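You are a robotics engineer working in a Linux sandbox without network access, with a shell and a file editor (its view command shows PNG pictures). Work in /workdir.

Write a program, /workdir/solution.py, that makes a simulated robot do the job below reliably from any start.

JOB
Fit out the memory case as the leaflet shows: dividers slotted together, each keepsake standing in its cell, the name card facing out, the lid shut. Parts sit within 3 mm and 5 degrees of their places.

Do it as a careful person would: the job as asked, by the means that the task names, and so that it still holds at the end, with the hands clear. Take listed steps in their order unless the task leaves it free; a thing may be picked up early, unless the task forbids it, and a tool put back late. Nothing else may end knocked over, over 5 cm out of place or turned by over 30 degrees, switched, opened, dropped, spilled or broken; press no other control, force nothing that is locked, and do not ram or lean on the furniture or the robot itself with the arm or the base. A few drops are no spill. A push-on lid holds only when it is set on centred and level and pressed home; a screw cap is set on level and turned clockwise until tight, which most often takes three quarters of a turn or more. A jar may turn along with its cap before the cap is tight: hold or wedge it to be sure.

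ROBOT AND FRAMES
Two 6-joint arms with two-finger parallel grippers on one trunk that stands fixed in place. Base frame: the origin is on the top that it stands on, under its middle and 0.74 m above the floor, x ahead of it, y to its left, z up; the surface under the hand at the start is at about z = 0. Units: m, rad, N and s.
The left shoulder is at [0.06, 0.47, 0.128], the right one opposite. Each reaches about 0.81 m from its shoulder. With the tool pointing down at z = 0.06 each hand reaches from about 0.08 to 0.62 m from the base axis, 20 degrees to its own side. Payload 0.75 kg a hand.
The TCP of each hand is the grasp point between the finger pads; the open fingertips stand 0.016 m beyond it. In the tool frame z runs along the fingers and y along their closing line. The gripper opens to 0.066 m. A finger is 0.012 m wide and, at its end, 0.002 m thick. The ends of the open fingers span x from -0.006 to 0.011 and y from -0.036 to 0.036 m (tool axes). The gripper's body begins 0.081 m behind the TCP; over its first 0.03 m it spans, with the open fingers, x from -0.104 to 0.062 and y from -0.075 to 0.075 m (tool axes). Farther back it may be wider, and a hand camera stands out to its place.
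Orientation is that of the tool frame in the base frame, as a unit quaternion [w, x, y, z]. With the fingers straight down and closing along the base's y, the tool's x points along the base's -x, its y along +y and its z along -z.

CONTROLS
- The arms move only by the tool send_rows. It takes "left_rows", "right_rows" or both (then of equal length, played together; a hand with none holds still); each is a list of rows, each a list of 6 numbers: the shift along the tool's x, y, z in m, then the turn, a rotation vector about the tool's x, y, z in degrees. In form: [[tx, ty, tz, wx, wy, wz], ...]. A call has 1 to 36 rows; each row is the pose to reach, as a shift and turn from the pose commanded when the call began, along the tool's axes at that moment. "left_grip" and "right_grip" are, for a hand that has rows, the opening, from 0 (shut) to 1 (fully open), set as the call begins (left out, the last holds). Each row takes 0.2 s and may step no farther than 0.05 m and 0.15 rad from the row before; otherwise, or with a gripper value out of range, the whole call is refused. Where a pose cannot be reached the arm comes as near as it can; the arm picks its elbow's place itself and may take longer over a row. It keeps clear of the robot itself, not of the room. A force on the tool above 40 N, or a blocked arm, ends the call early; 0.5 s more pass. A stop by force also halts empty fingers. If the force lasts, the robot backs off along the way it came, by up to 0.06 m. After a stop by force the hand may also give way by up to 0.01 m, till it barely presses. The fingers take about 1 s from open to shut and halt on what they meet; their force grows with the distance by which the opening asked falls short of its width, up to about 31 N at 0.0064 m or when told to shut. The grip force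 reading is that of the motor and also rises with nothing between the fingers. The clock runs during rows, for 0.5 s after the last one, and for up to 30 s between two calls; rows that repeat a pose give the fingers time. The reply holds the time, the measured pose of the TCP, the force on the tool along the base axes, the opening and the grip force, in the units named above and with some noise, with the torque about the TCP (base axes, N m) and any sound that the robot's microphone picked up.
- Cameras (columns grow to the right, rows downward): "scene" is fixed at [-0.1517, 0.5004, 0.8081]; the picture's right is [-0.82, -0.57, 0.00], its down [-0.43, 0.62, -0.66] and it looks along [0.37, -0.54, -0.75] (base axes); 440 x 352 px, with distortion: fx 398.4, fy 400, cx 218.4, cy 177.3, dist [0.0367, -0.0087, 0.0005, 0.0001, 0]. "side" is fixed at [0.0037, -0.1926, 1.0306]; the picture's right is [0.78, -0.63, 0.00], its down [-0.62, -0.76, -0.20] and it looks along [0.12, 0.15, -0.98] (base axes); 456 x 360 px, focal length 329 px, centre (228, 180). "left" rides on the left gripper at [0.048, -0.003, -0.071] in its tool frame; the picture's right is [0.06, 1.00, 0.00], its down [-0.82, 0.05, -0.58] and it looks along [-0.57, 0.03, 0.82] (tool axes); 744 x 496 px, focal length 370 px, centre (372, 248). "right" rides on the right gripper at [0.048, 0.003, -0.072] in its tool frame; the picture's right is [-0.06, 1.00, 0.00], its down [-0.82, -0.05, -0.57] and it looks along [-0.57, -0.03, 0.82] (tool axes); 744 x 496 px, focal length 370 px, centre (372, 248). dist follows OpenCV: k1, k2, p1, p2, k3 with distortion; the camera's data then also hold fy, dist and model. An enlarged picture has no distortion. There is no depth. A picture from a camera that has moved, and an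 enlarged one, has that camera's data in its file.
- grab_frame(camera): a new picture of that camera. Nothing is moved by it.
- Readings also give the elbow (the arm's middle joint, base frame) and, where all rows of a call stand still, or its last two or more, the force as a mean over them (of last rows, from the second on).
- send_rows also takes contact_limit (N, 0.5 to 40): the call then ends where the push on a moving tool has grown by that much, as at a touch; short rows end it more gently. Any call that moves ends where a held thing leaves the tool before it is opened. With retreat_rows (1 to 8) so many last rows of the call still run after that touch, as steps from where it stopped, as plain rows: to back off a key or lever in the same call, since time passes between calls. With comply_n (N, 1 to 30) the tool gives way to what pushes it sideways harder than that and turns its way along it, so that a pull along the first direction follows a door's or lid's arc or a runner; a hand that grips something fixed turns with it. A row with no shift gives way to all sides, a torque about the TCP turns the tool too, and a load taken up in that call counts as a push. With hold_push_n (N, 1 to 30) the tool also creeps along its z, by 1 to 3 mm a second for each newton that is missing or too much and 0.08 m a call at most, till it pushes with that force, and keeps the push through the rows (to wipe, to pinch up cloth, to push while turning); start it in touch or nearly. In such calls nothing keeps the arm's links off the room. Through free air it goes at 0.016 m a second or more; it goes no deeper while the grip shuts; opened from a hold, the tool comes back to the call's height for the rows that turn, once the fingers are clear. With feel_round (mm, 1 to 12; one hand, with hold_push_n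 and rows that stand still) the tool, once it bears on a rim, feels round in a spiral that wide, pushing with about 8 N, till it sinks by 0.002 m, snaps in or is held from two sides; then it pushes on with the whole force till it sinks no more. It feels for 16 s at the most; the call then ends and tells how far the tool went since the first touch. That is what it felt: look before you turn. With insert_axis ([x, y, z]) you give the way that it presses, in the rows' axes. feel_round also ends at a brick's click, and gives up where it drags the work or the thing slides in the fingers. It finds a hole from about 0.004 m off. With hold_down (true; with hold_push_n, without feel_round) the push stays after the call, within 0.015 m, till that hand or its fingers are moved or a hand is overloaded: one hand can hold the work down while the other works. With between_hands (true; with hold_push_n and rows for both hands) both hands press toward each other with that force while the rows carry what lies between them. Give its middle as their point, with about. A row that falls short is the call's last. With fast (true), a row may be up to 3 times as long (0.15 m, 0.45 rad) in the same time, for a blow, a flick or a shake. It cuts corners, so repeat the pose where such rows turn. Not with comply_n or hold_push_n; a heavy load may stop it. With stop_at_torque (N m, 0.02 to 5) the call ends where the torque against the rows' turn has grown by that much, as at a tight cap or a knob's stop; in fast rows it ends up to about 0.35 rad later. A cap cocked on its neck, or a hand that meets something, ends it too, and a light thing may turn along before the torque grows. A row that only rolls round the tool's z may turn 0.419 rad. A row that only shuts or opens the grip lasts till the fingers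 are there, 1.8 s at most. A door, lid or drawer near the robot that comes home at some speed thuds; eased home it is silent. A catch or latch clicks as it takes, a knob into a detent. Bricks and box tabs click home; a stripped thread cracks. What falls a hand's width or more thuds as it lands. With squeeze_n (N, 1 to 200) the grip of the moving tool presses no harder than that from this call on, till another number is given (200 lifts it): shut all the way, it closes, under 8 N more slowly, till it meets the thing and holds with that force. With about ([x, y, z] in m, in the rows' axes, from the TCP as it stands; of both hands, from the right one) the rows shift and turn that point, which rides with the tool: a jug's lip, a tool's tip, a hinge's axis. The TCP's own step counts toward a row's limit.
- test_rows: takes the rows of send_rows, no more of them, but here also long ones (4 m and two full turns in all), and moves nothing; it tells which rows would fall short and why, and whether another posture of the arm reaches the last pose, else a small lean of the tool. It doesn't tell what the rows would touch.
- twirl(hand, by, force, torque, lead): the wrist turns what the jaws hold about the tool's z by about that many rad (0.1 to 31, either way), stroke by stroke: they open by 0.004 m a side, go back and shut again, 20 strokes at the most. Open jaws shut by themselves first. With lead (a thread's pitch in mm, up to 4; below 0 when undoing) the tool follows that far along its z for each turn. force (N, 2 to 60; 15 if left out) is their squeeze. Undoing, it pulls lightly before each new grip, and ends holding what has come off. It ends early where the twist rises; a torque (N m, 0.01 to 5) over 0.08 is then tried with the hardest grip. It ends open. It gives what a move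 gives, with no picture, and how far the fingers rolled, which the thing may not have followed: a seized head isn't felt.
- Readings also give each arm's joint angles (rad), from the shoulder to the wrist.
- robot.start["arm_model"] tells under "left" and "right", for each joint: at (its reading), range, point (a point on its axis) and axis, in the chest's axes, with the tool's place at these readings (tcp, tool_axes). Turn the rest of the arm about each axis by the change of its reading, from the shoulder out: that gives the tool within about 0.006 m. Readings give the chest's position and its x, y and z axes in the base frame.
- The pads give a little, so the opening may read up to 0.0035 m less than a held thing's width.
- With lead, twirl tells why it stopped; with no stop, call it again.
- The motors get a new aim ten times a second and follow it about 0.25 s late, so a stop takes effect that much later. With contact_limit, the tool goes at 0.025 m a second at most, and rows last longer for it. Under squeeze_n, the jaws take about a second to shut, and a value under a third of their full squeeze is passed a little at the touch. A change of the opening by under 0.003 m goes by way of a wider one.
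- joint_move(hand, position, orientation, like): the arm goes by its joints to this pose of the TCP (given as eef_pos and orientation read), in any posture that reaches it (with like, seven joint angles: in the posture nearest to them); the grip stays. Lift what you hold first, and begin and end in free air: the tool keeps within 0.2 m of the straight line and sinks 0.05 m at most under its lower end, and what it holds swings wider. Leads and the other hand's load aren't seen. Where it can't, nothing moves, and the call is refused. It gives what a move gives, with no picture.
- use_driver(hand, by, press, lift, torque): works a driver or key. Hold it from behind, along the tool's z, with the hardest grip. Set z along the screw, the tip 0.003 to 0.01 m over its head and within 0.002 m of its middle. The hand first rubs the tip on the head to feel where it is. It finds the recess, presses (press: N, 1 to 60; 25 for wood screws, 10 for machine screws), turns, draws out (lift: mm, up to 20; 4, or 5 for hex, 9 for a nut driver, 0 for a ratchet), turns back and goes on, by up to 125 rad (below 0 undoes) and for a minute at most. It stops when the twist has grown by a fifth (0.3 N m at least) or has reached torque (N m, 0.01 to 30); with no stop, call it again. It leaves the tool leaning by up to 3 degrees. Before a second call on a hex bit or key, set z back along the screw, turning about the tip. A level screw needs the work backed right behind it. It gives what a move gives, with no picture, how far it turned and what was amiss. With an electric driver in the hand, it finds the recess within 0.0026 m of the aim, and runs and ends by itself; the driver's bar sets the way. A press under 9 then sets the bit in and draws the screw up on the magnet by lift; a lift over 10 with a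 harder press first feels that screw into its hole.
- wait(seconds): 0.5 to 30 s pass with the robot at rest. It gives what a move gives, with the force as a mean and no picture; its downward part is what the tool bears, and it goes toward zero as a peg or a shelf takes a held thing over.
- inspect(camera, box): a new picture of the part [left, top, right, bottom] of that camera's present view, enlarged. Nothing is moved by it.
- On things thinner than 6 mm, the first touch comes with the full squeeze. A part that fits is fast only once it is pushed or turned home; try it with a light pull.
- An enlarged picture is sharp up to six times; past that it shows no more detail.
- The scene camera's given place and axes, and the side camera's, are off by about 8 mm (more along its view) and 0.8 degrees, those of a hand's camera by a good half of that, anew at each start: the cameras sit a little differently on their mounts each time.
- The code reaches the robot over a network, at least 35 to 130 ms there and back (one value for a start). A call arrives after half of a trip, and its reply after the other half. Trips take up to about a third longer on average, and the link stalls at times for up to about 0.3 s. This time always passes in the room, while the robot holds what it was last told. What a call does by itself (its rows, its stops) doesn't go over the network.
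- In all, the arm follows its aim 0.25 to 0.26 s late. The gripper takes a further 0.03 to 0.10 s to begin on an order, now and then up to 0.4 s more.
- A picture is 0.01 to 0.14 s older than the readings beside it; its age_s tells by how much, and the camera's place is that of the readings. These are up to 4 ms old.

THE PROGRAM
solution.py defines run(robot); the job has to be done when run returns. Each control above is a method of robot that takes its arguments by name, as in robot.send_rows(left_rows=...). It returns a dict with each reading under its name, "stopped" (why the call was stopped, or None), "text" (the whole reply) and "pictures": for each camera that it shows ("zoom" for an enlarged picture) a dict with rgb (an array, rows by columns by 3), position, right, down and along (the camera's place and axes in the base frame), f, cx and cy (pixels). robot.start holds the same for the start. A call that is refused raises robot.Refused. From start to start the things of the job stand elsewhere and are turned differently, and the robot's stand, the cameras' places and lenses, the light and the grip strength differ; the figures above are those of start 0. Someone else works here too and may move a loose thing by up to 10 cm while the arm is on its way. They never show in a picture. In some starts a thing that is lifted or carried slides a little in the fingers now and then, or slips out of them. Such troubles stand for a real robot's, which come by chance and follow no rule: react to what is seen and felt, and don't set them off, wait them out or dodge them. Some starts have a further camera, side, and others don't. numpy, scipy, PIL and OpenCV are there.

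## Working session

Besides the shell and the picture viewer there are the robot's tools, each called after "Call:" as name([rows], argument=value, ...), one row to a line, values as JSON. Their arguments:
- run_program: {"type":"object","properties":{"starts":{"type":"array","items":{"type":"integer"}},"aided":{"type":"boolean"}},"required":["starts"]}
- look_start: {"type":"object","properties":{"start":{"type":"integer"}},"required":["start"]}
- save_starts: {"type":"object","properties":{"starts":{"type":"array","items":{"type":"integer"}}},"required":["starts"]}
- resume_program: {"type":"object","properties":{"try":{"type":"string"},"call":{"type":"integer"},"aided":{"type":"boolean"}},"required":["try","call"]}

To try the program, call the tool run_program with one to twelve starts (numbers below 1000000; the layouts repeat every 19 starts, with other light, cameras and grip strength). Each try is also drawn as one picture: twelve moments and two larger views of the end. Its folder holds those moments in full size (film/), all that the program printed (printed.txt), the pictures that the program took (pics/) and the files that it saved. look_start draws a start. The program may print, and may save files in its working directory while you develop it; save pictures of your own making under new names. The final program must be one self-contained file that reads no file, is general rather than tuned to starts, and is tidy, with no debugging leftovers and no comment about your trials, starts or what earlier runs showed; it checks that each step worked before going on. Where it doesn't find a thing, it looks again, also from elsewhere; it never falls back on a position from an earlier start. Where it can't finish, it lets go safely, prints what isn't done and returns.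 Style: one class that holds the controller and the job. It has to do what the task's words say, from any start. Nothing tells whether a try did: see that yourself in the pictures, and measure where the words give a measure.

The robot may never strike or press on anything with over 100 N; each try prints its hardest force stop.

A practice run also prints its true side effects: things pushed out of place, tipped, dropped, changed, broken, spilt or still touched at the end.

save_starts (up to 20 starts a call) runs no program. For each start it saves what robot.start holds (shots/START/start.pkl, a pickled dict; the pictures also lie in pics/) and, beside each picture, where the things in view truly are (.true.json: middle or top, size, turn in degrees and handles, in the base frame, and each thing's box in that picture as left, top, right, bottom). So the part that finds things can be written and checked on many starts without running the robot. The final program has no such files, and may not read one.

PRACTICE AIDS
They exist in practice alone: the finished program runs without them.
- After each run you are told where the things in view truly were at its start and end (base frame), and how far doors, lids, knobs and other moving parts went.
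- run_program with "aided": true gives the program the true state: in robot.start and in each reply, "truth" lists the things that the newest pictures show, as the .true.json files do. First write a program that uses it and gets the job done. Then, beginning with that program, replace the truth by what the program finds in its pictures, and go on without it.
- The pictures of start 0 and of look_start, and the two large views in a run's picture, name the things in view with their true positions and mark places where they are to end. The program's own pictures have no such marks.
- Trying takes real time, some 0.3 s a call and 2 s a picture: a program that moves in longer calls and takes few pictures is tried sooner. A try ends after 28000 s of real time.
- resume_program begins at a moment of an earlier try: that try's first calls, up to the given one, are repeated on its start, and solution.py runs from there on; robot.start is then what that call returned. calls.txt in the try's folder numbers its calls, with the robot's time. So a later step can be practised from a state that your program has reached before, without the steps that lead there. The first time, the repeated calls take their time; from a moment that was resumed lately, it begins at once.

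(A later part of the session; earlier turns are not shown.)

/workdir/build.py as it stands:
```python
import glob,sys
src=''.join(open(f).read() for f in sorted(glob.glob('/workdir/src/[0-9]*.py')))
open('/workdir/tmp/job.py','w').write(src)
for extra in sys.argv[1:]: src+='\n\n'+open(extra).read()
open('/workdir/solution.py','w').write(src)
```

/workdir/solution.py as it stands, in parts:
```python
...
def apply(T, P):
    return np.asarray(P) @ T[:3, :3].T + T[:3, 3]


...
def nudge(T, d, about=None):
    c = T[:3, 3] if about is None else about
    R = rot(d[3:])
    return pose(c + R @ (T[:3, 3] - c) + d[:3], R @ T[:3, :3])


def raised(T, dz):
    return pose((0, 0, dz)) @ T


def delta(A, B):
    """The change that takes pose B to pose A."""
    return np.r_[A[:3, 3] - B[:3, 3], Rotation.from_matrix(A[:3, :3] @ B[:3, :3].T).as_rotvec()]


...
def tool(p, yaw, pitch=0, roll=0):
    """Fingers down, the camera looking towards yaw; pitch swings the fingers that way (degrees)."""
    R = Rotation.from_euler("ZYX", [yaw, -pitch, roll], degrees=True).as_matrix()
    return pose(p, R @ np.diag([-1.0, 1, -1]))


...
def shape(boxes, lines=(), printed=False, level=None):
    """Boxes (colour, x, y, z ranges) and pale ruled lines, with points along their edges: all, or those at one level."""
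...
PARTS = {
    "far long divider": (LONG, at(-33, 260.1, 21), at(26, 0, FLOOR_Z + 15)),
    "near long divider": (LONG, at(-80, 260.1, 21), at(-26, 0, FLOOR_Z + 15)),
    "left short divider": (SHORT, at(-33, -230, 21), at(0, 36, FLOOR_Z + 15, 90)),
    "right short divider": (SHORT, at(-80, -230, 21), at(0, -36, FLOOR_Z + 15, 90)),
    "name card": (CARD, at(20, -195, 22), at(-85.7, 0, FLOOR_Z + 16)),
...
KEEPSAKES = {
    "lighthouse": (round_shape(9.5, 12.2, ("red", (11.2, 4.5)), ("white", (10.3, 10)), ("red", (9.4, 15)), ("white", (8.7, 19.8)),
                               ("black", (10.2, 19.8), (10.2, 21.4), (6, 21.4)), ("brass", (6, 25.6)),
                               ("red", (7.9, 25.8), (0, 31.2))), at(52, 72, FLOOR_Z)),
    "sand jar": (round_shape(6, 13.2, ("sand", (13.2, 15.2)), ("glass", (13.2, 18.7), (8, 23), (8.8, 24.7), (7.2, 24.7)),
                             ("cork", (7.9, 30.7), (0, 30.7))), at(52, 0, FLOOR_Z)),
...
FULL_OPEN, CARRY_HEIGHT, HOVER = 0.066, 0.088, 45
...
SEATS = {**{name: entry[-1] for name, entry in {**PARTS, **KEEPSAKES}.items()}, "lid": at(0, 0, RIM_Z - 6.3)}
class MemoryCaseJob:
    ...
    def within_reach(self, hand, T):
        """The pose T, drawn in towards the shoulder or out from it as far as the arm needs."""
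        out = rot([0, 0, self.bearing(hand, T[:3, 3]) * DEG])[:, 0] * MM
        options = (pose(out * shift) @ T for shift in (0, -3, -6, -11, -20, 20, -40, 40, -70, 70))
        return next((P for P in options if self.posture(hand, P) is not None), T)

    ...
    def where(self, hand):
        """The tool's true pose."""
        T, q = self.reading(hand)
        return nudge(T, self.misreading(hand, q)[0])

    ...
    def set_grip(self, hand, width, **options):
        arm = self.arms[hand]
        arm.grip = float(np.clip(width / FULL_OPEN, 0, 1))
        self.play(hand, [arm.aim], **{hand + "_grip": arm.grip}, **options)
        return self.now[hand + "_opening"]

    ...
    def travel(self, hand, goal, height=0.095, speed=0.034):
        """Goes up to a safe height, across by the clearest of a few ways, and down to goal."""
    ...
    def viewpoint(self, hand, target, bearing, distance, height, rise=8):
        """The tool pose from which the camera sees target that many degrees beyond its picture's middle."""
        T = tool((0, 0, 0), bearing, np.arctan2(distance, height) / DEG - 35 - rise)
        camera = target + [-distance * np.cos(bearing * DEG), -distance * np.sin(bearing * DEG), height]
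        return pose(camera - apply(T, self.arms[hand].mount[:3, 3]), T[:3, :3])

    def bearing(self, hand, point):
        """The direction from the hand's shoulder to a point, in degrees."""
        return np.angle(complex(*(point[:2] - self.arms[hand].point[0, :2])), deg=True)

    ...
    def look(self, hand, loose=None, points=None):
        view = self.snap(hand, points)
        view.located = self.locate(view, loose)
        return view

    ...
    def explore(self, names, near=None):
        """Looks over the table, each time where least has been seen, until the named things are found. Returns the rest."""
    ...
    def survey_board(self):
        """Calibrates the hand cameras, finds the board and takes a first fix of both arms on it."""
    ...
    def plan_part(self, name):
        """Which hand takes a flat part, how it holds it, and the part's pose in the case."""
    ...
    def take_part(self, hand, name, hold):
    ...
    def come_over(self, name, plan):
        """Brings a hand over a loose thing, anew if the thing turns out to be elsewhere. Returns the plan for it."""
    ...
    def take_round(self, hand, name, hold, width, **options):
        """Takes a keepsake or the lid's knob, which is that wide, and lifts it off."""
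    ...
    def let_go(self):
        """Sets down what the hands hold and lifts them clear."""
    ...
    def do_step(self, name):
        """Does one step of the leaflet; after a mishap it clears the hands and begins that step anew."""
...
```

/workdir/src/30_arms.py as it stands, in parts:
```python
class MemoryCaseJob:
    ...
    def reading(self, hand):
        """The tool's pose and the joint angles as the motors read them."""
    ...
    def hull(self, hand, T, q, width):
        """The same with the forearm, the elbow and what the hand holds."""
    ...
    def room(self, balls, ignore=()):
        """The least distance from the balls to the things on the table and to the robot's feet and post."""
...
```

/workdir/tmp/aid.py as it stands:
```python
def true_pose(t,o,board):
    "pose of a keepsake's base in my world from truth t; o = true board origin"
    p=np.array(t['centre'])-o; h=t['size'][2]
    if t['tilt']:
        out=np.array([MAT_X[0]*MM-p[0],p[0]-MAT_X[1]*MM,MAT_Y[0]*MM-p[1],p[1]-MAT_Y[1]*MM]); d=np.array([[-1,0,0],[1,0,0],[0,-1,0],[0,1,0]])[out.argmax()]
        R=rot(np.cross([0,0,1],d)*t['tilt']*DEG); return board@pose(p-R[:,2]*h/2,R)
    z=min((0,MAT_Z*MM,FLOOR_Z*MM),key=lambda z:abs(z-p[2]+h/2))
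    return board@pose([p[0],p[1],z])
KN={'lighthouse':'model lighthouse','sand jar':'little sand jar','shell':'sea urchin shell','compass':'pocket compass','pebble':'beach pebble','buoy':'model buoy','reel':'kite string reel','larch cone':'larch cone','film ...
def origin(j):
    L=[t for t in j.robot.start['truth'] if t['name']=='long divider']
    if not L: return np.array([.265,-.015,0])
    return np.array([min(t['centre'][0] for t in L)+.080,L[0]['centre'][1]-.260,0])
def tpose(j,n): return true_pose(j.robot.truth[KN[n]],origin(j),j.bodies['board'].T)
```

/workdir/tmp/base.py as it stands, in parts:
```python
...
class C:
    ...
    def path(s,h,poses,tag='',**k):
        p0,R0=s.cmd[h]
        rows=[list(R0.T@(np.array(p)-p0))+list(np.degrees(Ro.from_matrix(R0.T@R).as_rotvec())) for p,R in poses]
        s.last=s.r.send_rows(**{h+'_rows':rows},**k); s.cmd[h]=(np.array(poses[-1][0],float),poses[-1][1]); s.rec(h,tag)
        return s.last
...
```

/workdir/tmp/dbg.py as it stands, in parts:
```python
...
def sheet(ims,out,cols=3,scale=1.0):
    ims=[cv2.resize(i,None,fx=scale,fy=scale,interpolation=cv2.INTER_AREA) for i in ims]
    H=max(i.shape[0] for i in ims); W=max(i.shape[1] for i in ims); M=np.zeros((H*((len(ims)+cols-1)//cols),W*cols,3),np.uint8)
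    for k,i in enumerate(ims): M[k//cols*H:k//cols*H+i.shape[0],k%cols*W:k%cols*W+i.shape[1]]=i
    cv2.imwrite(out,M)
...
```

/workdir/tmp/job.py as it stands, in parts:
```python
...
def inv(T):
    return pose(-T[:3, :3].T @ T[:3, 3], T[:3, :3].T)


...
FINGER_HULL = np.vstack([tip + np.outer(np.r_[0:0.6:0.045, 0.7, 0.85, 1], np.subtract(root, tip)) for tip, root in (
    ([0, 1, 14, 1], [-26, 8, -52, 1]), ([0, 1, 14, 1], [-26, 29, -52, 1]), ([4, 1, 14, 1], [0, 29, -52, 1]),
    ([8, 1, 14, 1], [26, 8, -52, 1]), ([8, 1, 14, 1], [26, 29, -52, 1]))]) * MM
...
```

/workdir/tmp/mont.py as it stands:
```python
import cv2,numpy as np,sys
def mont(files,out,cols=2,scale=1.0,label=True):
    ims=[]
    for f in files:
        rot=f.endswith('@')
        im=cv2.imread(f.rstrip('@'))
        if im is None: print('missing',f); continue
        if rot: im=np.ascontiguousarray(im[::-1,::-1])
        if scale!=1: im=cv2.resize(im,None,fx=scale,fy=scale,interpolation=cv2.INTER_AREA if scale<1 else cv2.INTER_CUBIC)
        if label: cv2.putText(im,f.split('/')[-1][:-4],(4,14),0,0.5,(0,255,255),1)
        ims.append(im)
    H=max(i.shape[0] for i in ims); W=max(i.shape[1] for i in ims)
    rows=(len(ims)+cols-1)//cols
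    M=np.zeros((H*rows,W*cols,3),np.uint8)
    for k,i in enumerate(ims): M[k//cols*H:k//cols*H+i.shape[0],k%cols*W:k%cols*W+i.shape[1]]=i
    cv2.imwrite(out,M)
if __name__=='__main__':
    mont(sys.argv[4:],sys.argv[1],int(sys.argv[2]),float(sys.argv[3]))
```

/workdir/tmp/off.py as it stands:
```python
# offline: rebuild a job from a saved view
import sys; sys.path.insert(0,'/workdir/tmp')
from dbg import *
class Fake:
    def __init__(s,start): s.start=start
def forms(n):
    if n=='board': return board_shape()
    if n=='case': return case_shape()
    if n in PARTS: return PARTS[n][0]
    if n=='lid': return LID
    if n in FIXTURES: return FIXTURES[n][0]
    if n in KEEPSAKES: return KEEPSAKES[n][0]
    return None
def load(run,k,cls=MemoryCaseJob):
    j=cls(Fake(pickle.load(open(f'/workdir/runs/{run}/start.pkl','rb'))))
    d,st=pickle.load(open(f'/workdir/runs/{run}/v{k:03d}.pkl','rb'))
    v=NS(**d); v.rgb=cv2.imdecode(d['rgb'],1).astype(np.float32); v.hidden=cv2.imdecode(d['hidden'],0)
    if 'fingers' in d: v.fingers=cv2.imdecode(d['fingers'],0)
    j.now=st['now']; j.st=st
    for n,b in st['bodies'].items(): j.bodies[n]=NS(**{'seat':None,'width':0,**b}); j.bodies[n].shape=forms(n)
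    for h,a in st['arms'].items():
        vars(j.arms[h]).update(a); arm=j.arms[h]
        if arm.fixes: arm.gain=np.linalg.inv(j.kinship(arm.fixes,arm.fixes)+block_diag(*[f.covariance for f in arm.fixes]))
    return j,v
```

View /workdir/tmp/m.jpg

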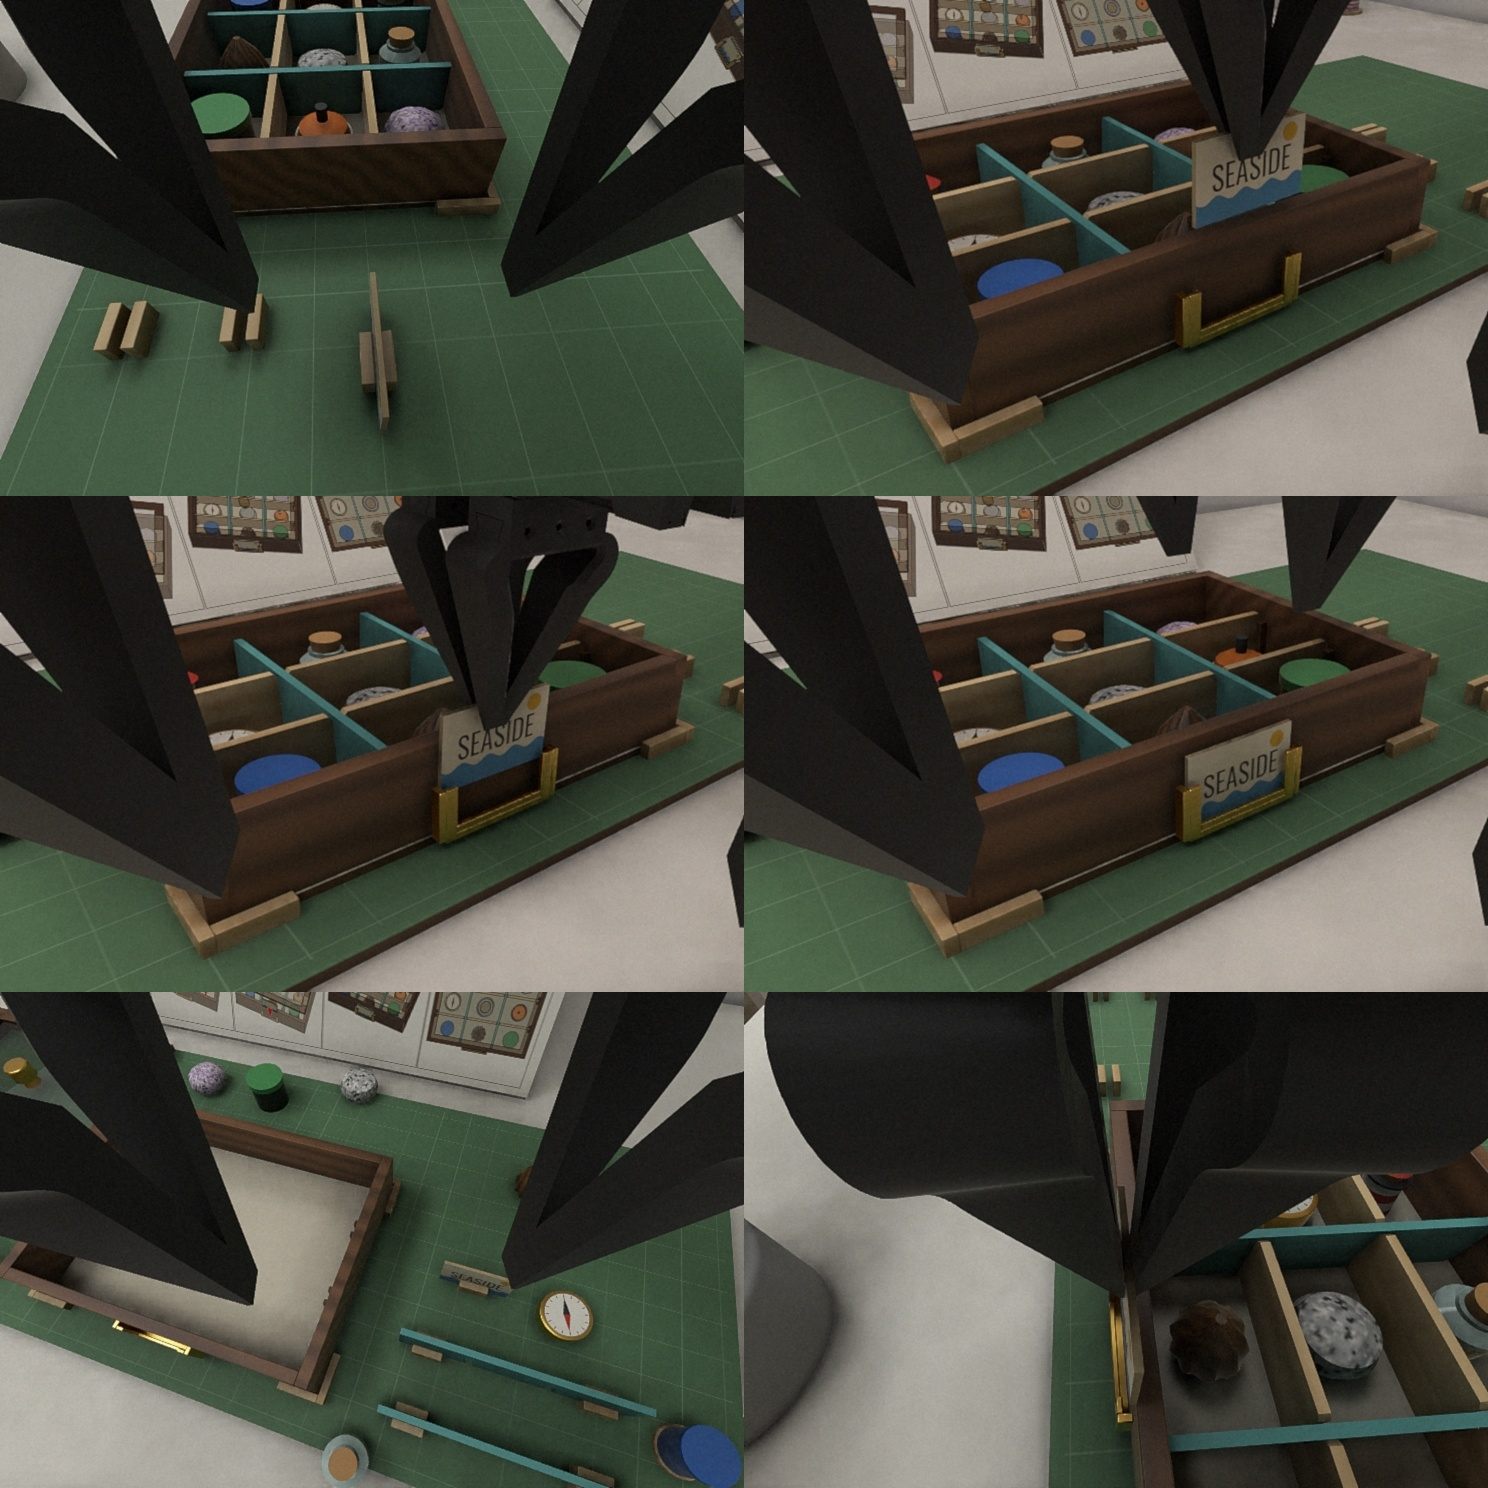

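```bash
cd /workdir && cat > tmp/e8.py <<'E'
# data run: let go of things on purpose and photograph how they land
START=int(os.getcwd().split('start')[-1]); RNG=np.random.default_rng(START)
TN={**KN,'far long divider':'long divider','near long divider':'long divider','left short divider':'short divider','right short divider':'short divider','name card':'seaside name card'}
def drop(j,hand,name,T):
    try: j.travel(hand,T,CARRY_HEIGHT)
    except Trouble as t: print('   no way',t)
    near=j.bodies[name].T[:3,3].copy(); j.arms[hand].held=None; del j.bodies[name]
    j.set_grip(hand,FULL_OPEN,squeeze_n=200)
    b=j.bearing(hand,near)
    for height,swing in ((.2,0),(.13,25),(.11,-30)):
        r=j.robot.log[-1][3]
        try:
            V=j.within_reach(hand,j.viewpoint(hand,near*[1,1,0]+[0,0,.015],b+swing,height*.5,height+.03,rise=-4)); j.travel(hand,V)
        except Trouble as t: print('   no view',t); continue
        v=j.look(hand); ts=[t for t in j.robot.log[-1][3]['truth'] if t['name']==TN[name]]
        for t in ts: t['p']=apply(j.bodies['board'].T,np.array(t['centre'])-origin(j))
        if ts:
            t=min(ts,key=lambda t:np.linalg.norm((t['p']-near)[:2])); print(f'   DROP {name} v{j.nv} located {v.located} at',((np.array(t['centre'])-origin(j))*1000).round(),'tilt',t['tilt'],'yaw',t['yaw'],'went',round(np.linalg.norm((t['p']-near)[:2])*1000)); near=t['p']
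def main(j):
    j.survey_board(); j.explore(['lid',*KEEPSAKES]); B=j.bodies['board'].T; inside=START%2
    for name in list(PARTS)[:4]+list(KEEPSAKES)+['name card']:
        j.stage=name; print(name,j.robot.n)
        try:
            if name in PARTS:
                if inside and name!='name card': j.do_step(name); continue
                hand,hold,seat=j.plan_part(name); j.take_part(hand,name,hold); a=j.where(hand); b=raised(j.bodies['case'].T@seat@hold,.049)
                s={'far long divider':.4,'near long divider':1,'left short divider':.15,'right short divider':1,'name card':.75 if inside else .3}[name]
                drop(j,hand,name,raised(nudge(a,delta(b,a)*s),(1-s)*.028))
            else:
                hand,take,put,goal=j.come_over(name,j.plan_keepsake); j.take_round(hand,name,take,j.bodies[name].shape.width,squeeze_n=15)
                p=(j.bodies['case'].T@SEATS[name])[:3,3]+np.r_[RNG.uniform(-.022,.022,2),0] if inside else j.where(hand)[:3,3]
                drop(j,hand,name,tool([*p[:2],CARRY_HEIGHT],j.bearing(hand,p),RNG.uniform(0,15) if inside else RNG.uniform(35,50)))
        except Trouble as t: print('   trouble',t); j.let_go()
E
python3 build.py tmp/dev.py tmp/aid.py tmp/e7.py tmp/e8.py && python3 -c "import ast;ast.parse(open('solution.py').read())"
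```

```text
(no output)
```

Call:
run_program(starts=[12,15], aided=true)

```text
start 12: the program ran to its end; ended at 420 s after 267 calls; force stops 1, the hardest at 40 N; side effects: none; picture: runs/020_start12/film.png
truly, at the start (base frame, m): long divider middle [0.185, 0.245, 0.021], turned -90.0 degrees; short divider middle [0.185, -0.245, 0.021], turned -90.0 degrees; long divider middle [0.232, 0.245, 0.021], turned -90.0 degrees; short divider middle [0.232, -0.245, 0.021], turned -90.0 degrees; model lighthouse middle [0.245, -0.358, 0.022], turned 51.0 degrees; little sand jar middle [0.398, -0.286, 0.022], turned 175.0 degrees; sea urchin shell middle [0.12, 0.035, 0.011], turned 34.0 degrees; pocket compass middle [0.345, -0.383, 0.013], turned 24.0 degrees; beach pebble middle [0.335, -0.224, 0.016], turned -122.0 degrees; model buoy middle [0.306, -0.313, 0.021], turned 67.0 degrees; kite string reel middle [0.506, -0.298, 0.013], turned -129.0 degrees; larch cone middle [0.14, -0.244, 0.018], turned -92.0 degrees; green-topped film tub middle [0.408, -0.192, 0.021], turned 5.0 degrees; glazed lid middle [0.345, 0.308, 0.021], turned 92.0 degrees; seaside name card middle [0.285, -0.21, 0.022], turned -90.0 degrees; memory case middle [0.262, -0.015, 0.028], turned -90.0 degrees
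truly, at the end (base frame, m): long divider middle [0.24, -0.012, 0.045], turned -91.0 degrees; short divider middle [0.265, -0.048, 0.037], turned 180.0 degrees; long divider middle [0.254, 0.144, 0.051], turned -90.0 degrees; short divider middle [0.257, -0.21, 0.008], turned -105.0 degrees; model lighthouse middle [0.246, -0.358, 0.022], turned 51.0 degrees; little sand jar middle [0.417, -0.274, 0.022], turned 178.0 degrees; sea urchin shell middle [0.127, 0.113, 0.011], turned 102.0 degrees; pocket compass middle [0.367, -0.378, 0.013], turned 23.0 degrees; beach pebble middle [0.349, -0.212, 0.016], turned -132.0 degrees; model buoy middle [0.323, -0.306, 0.021], turned 41.0 degrees; kite string reel middle [0.59, -0.357, 0.013], turned -123.0 degrees; larch cone middle [0.137, -0.236, 0.018], turned -46.0 degrees; green-topped film tub middle [0.403, -0.191, 0.022], turned -49.0 degrees; glazed lid middle [0.345, 0.308, 0.021], turned 92.0 degrees; seaside name card middle [0.286, -0.176, 0.011], turned 178.0 degrees; memory case middle [0.262, -0.015, 0.028], turned -90.0 degrees
-0.44 -0.35 -0.16 -0.18  0.16  0.09] call 179
   DROP buoy v55 located True at [  58. -291.   21.] tilt 0 yaw 41.0 went 2
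   DROP buoy v56 located True at [  58. -291.   21.] tilt 0 yaw 41.0 went 0
   DROP buoy v57 located True at [  58. -291.   21.] tilt 0 yaw 41.0 went 0
reel 188
   sight v58 moved 0.5 [2041.55, 2.42, 1.0, 46.16] ([-0.0, 0.4, 0.0], 'tilt', 0) UNLOCATED
   sight v59 moved 1.1 [1955.32, 2.33, 1.0, 62.53] ([1.0, 0.5, 0.0], 'tilt', 0) 
   grasp 26.2 of 30.2 15.0 [ 0.42  0.03 -0.13  0.07  0.06  0.05] call 198
   DROP reel v60 located True at [ 325. -342.   13.] tilt 180 yaw -123.0 went 92
   DROP reel v61 located True at [ 325. -342.   13.] tilt 180 yaw -123.0 went 0
   [call 206 ended early: stopped in row 11 (right hand): the force on the tool passed its limit at 40 N (the readings are from after the stop); the commanded pose is now the measured one ]
   no view the right hand has no clear way
larch cone 206
   sight v62 moved 1.8 [1198.56, 2.09, 1.0, 253.72] ([-1.4, 0.2, -0.7], 'tilt', 34) 
   sight v63 moved 0.1 [1163.34, 2.0, 1.0, 223.36] ([-1.4, 0.3, -0.7], 'tilt', 34) 
   grasp 28.6 of 30.0 15.4 [ 1.2   1.41  0.42  0.04 -0.64  0.21] call 221
   [call 223 ended early: stopped in row 12 (right hand): the arm was blocked (upper arm on something outside); the commanded pose is now the measured one ]
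   no way the right hand has no clear way
   DROP larch cone v64 located True at [-129. -222.   18.] tilt 21 yaw -46.0 went 6
   DROP larch cone v65 located True at [-129. -222.   18.] tilt 21 yaw -46.0 went 0
   DROP larch cone v66 located True at [-129. -222.   18.] tilt 21 yaw -46.0 went 0
film tub 230
   sight v67 moved 1.3 [2280.42, 2.57, 1.0, -10.0] ([-0.6, -0.1, 0.0], 'tilt', 0) 
   sight v68 moved 0.3 [2250.06, 2.49, 1.0, -14.86] ([-0.4, 0.0, 0.0], 'tilt', 0) 
   grasp 29.8 of 32.4 15.2 [-0.11  0.48  0.66  0.49 -0.04 -0.13] call 241
   DROP film tub v69 located True at [ 138. -176.   22.] tilt 88 yaw -49.0 went 24
   DROP film tub v70 located True at [ 138. -176.   22.] tilt 88 yaw -49.0 went 0
   DROP film tub v71 located True at [ 138. -176.   22.] tilt 88 yaw -49.0 went 0
name card 250
   grasp 0.0011 26.1 [-0.85  0.    1.96  0.06 -0.37  0.71]
   DROP name card v73 located True at [  21. -161.   11.] tilt 92 yaw 178.0 went 39
   DROP name card v74 located True at [  21. -161.   11.] tilt 92 yaw 178.0 went 0
   DROP name card v75 located True at [  21. -161.   11.] tilt 92 yaw 178.0 went 0
calls 267 views 75 robot time 419.5 real 603

start 15: the program ran to its end; ended at 477 s after 316 calls; force stops 0; side effects: none; picture: runs/020_start15/film.png
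truly, at the start (base frame, m): long divider middle [0.185, 0.245, 0.021], turned -90.0 degrees; short divider middle [0.185, -0.245, 0.021], turned -90.0 degrees; long divider middle [0.232, 0.245, 0.021], turned -90.0 degrees; short divider middle [0.232, -0.245, 0.021], turned -90.0 degrees; model lighthouse middle [0.52, -0.257, 0.016], turned 127.0 degrees; little sand jar middle [0.139, 0.022, 0.019], turned 111.0 degrees; sea urchin shell middle [0.412, 0.08, 0.017], turned 170.0 degrees; pocket compass middle [0.41, -0.299, 0.013], turned 21.0 degrees; beach pebble middle [0.412, -0.056, 0.016], turned -110.0 degrees; model buoy middle [0.346, -0.388, 0.021], turned -22.0 degrees; kite string reel middle [0.304, -0.272, 0.019], turned 57.0 degrees; larch cone middle [0.101, -0.183, 0.016], turned 89.0 degrees; green-topped film tub middle [0.103, 0.095, 0.015], turned -165.0 degrees; glazed lid middle [0.336, 0.291, 0.021], turned -88.0 degrees; seaside name card middle [0.285, -0.21, 0.022], turned -90.0 degrees; memory case middle [0.262, -0.015, 0.028], turned -90.0 degrees
truly, at the end (base frame, m): long divider middle [0.238, -0.015, 0.026], turned -90.0 degrees; short divider middle [0.264, -0.051, 0.026], turned 179.0 degrees; long divider middle [0.29, -0.015, 0.026], turned -90.0 degrees; short divider middle [0.264, 0.021, 0.026], turned 179.0 degrees; model lighthouse middle [0.524, -0.264, 0.016], turned 129.0 degrees; little sand jar middle [0.32, -0.036, 0.027], turned -16.0 degrees; sea urchin shell middle [0.412, 0.081, 0.017], turned 169.0 degrees; pocket compass middle [0.26, 0.058, 0.018], turned 145.0 degrees; beach pebble middle [0.264, 0.001, 0.021], turned -84.0 degrees; model buoy middle [0.254, -0.095, 0.023], turned 146.0 degrees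; kite string reel middle [0.214, 0.072, 0.024], turned 98.0 degrees; larch cone middle [0.201, 0.001, 0.023], turned 48.0 degrees; green-topped film tub middle [0.217, -0.075, 0.027], turned -93.0 degrees; glazed lid middle [0.336, 0.291, 0.021], turned -88.0 degrees; seaside name card middle [0.224, -0.06, 0.043], turned -90.0 degrees; memory case middle [0.262, -0.016, 0.028], turned -90.0 degrees
P pebble v74 located True at [-1. 16. 21.] tilt 0 yaw -84.0 went 1
   DROP pebble v75 located True at [-1. 16. 21.] tilt 0 yaw -84.0 went 0
   DROP pebble v76 located True at [-1. 16. 21.] tilt 0 yaw -84.0 went 0
buoy 229
   sight v77 moved 0.3 [1724.33, 2.57, 1.0, 257.29] ([-0.1, -0.2, 0.0], 'tilt', 0) 
   sight v78 moved 0.1 [1675.96, 2.56, 1.0, 221.49] ([-0.1, -0.2, 0.0], 'tilt', 0) 
   grasp 29.5 of 31.0 12.1 [-0.29  0.54 -0.13  0.24  0.18 -0.18] call 237
   DROP buoy v79 located True at [-12. -80.  23.] tilt 129 yaw 146.0 went 27
   DROP buoy v80 located True at [-12. -80.  23.] tilt 129 yaw 146.0 went 0
   DROP buoy v81 located True at [-12. -80.  23.] tilt 129 yaw 146.0 went 0
reel 246
   sight v82 moved 0.5 [2221.29, 2.69, 1.0, 138.31] ([-0.2, 0.0, 0.0], 'tilt', 0) 
   sight v83 moved 0.1 [2197.36, 2.68, 1.0, 137.18] ([-0.1, 0.0, 0.0], 'tilt', 0) 
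   grasp 26.3 of 30.2 12.2 [-0.02  0.67 -0.07  0.1  -0.11  0.11] call 256
   DROP reel v84 located True at [-51.  87.  24.] tilt 0 yaw 98.0 went 1
   DROP reel v85 located True at [-51.  87.  24.] tilt 0 yaw 98.0 went 0
   DROP reel v86 located True at [-51.  87.  24.] tilt 0 yaw 98.0 went 0
larch cone 265
   sight v87 moved 0.5 [1196.74, 2.06, 1.0, 176.0] ([0.7, 0.7, 0.0], 'tilt', 0) 
   sight v88 moved 0.1 [1162.64, 2.03, 1.0, 165.69] ([0.8, 0.8, 0.0], 'tilt', 0) 
   grasp 28.6 of 30.0 12.6 [ 0.35  0.12  0.82  0.28 -0.11 -0.13] call 274
   DROP larch cone v89 located True at [-64.  16.  23.] tilt 132 yaw 48.0 went 36
   DROP larch cone v90 located True at [-64.  16.  23.] tilt 132 yaw 48.0 went 0
   DROP larch cone v91 located True at [-64.  16.  23.] tilt 132 yaw 48.0 went 0
film tub 283
   sight v92 moved 0.4 [1798.55, 2.07, 1.0, 48.16] ([-0.3, 0.1, 0.0], 'tilt', 0) 
   sight v93 moved 0.2 [1292.14, 1.49, 1.0, 27.9] ([-0.2, -0.1, 0.0], 'tilt', 0) 
   grasp 29.9 of 32.4 15.5 [ 0.04  0.82 -1.35  0.08  0.07 -0.05] call 293
   DROP film tub v94 located True at [-48. -59.  27.] tilt 88 yaw -93.0 went 8
   DROP film tub v95 located True at [-48. -59.  27.] tilt 88 yaw -93.0 went 0
   DROP film tub v96 located True at [-48. -59.  27.] tilt 88 yaw -93.0 went 0
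name card 302
   grasp 0.0007 31.5 [0.1  0.   0.03 0.03 0.08 0.13]
   DROP name card v98 located True at [-41. -45.  43.] tilt 94 yaw -90.0 went 19
   DROP name card v99 located True at [-41. -45.  43.] tilt 94 yaw -90.0 went 0
   DROP name card v100 located True at [-41. -45.  43.] tilt 94 yaw -90.0 went 0
calls 316 views 100 robot time 477.2 real 778
```

```bash
cd /workdir; for s in 12 15; do grep -E "DROP|ended early|no way|no view|trouble|heard|sound" runs/020_start$s/printed.txt | awk '!(/went 0$/)' | cut -c1-200; echo; done; python3 tmp/mont.py tmp/m.jpg 4 0.55 $(for s in 12 15; do grep DROP runs/020_start$s/printed.txt | awk -v s=$s '{for(i=1;i<=NF;i++) if($i ~ /^v[0-9]+$/){ n=substr($i,2); c[$2$3]++; if(c[$2$3]==2 || (c[$2$3]==0)) printf "runs/020_start%s/v%03d.jpg ",s,n}}'; done) 
```

```text
   DROP far long divider v13 located True at [-11. 159.  51.] tilt 17 yaw -90.0 went 2
   DROP left short divider v21 located True at [  -8. -195.    8.] tilt 90 yaw -105.0 went 21
   DROP right short divider v25 located True at [  0. -33.  37.] tilt 11 yaw 180.0 went 2
   no way the right hand has no clear way
   [call 105 ended early: None right hand out of reach, approached as far as the arm can: row 11 (row 11: the arm can't take that pose from this posture; short by 0.006 m and 0.052 rad) ]
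   no way the right hand has no clear way
   DROP sand jar v35 located True at [ 152. -259.   22.] tilt 0 yaw 178.0 went 5
   DROP shell v40 located True at [-138.  128.   11.] tilt 180 yaw 102.0 went 71
   DROP compass v45 located True at [ 102. -363.   13.] tilt 0 yaw 23.0 went 4
   DROP pebble v50 located True at [  84. -197.   16.] tilt 0 yaw -132.0 went 5
   DROP buoy v55 located True at [  58. -291.   21.] tilt 0 yaw 41.0 went 2
   DROP reel v60 located True at [ 325. -342.   13.] tilt 180 yaw -123.0 went 92
   [call 206 ended early: stopped in row 11 (right hand): the force on the tool passed its limit at 40 N (the readings are from after the stop); the commanded pose is now the measured one ]
   no view the right hand has no clear way
   [call 223 ended early: stopped in row 12 (right hand): the arm was blocked (upper arm on something outside); the commanded pose is now the measured one ]
   no way the right hand has no clear way
   DROP larch cone v64 located True at [-129. -222.   18.] tilt 21 yaw -46.0 went 6
   DROP film tub v69 located True at [ 138. -176.   22.] tilt 88 yaw -49.0 went 24
   DROP name card v73 located True at [  21. -161.   11.] tilt 92 yaw 178.0 went 39

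   no way the right hand cannot reach there
   DROP lighthouse v54 located True at [ 259. -249.   16.] tilt 0 yaw 129.0 went 10
   DROP sand jar v59 located True at [ 55. -21.  27.] tilt 180 yaw -16.0 went 34
   no way the left hand cannot reach there
   DROP shell v64 located True at [147.  96.  17.] tilt 0 yaw 169.0 went 1
   DROP compass v69 located True at [-5. 73. 18.] tilt 180 yaw 145.0 went 27
   DROP pebble v74 located True at [-1. 16. 21.] tilt 0 yaw -84.0 went 1
   DROP buoy v79 located True at [-12. -80.  23.] tilt 129 yaw 146.0 went 27
   DROP reel v84 located True at [-51.  87.  24.] tilt 0 yaw 98.0 went 1
   DROP larch cone v89 located True at [-64.  16.  23.] tilt 132 yaw 48.0 went 36
   DROP film tub v94 located True at [-48. -59.  27.] tilt 88 yaw -93.0 went 8
   DROP name card v98 located True at [-41. -45.  43.] tilt 94 yaw -90.0 went 19
```

View /workdir/tmp/m.jpg

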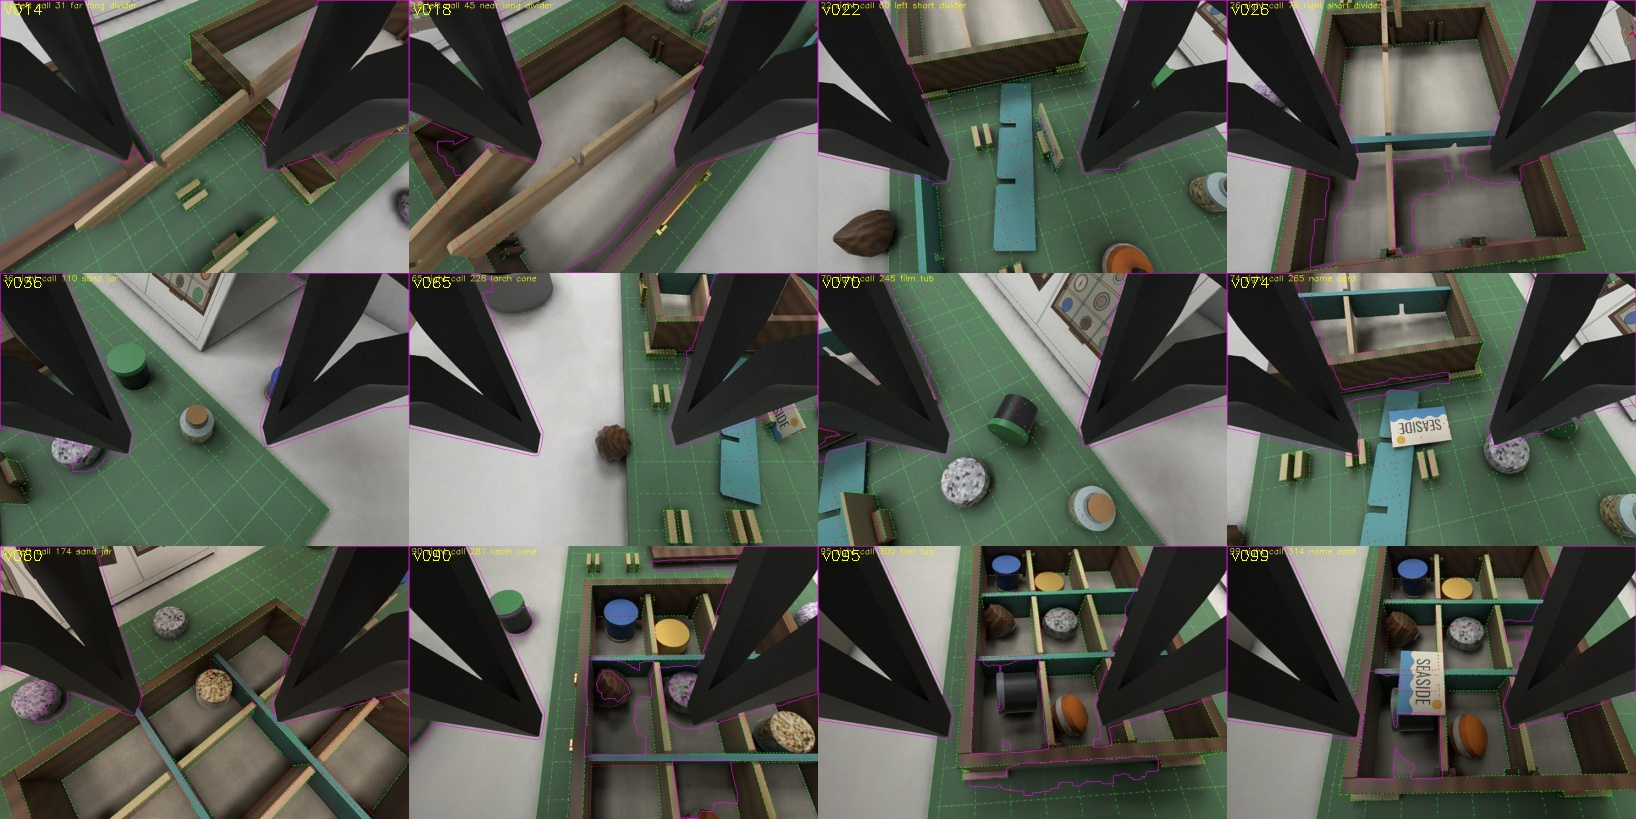

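```bash
cd /workdir && export OMP_NUM_THREADS=1 OPENBLAS_NUM_THREADS=1
cat > tmp/t27.py <<'E'
import sys; sys.path.insert(0,'/workdir/tmp')
from off import *
f,log=pickle.load(open('/workdir/runs/020_start12/log.pkl','rb'))
for k,n in ((61,206),(63,223)):
    j,v=load('020_start12',k); r=log[n-1][3]; j.now=r; h='right'; T=j.where(h); q=j.reading(h)[1]; B=j.bodies['board'].T
    balls=j.hull(h,T,q,r['right_opening']); g=np.array([j.room(b[None]) for b in balls])
    print(n,'q',q.round(2),'tcp',apply(inv(B),T[:3,3]).round(3),'z',T[:3,2].round(2),r['right_ft_force'],'room',g.min().round(4),'ball',g.argmin()-2*len(FINGER_HULL),apply(inv(B),balls[g.argmin(),:3]).round(3),'elbow',r['right_elbow'])
ims=[]
for run,k in (('020_start12',14),('020_start12',22),('020_start12',74),('020_start15',99),('020_start12',41),('020_start12',61)):
    j,v=load(run,k); ims.append(v.rgb[::-1,::-1,::-1].astype(np.uint8))
sheet(ims,'/workdir/tmp/m.jpg',2)
E
python3 tmp/t27.py
```

```text
206 q [0.23 0.78 0.86 0.05 1.65 0.33] tcp [ 0.303 -0.329  0.079] z [-0.17  0.02 -0.99] [-7.3, -1.5, -2.3] room -0.0199 ball 4 [ 0.406 -0.346  0.181] elbow [0.307, -0.4131, 0.2991]
223 q [ 1.42 -0.53  2.63 -0.36  0.65  0.62] tcp [-0.126 -0.224  0.09 ] z [ 0.25  0.38 -0.89] [0.5, -3.5, -3.2] room 0.0129 ball 14 [-0.235 -0.542  0.417] elbow [0.0441, -0.5699, 0.4171]
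```

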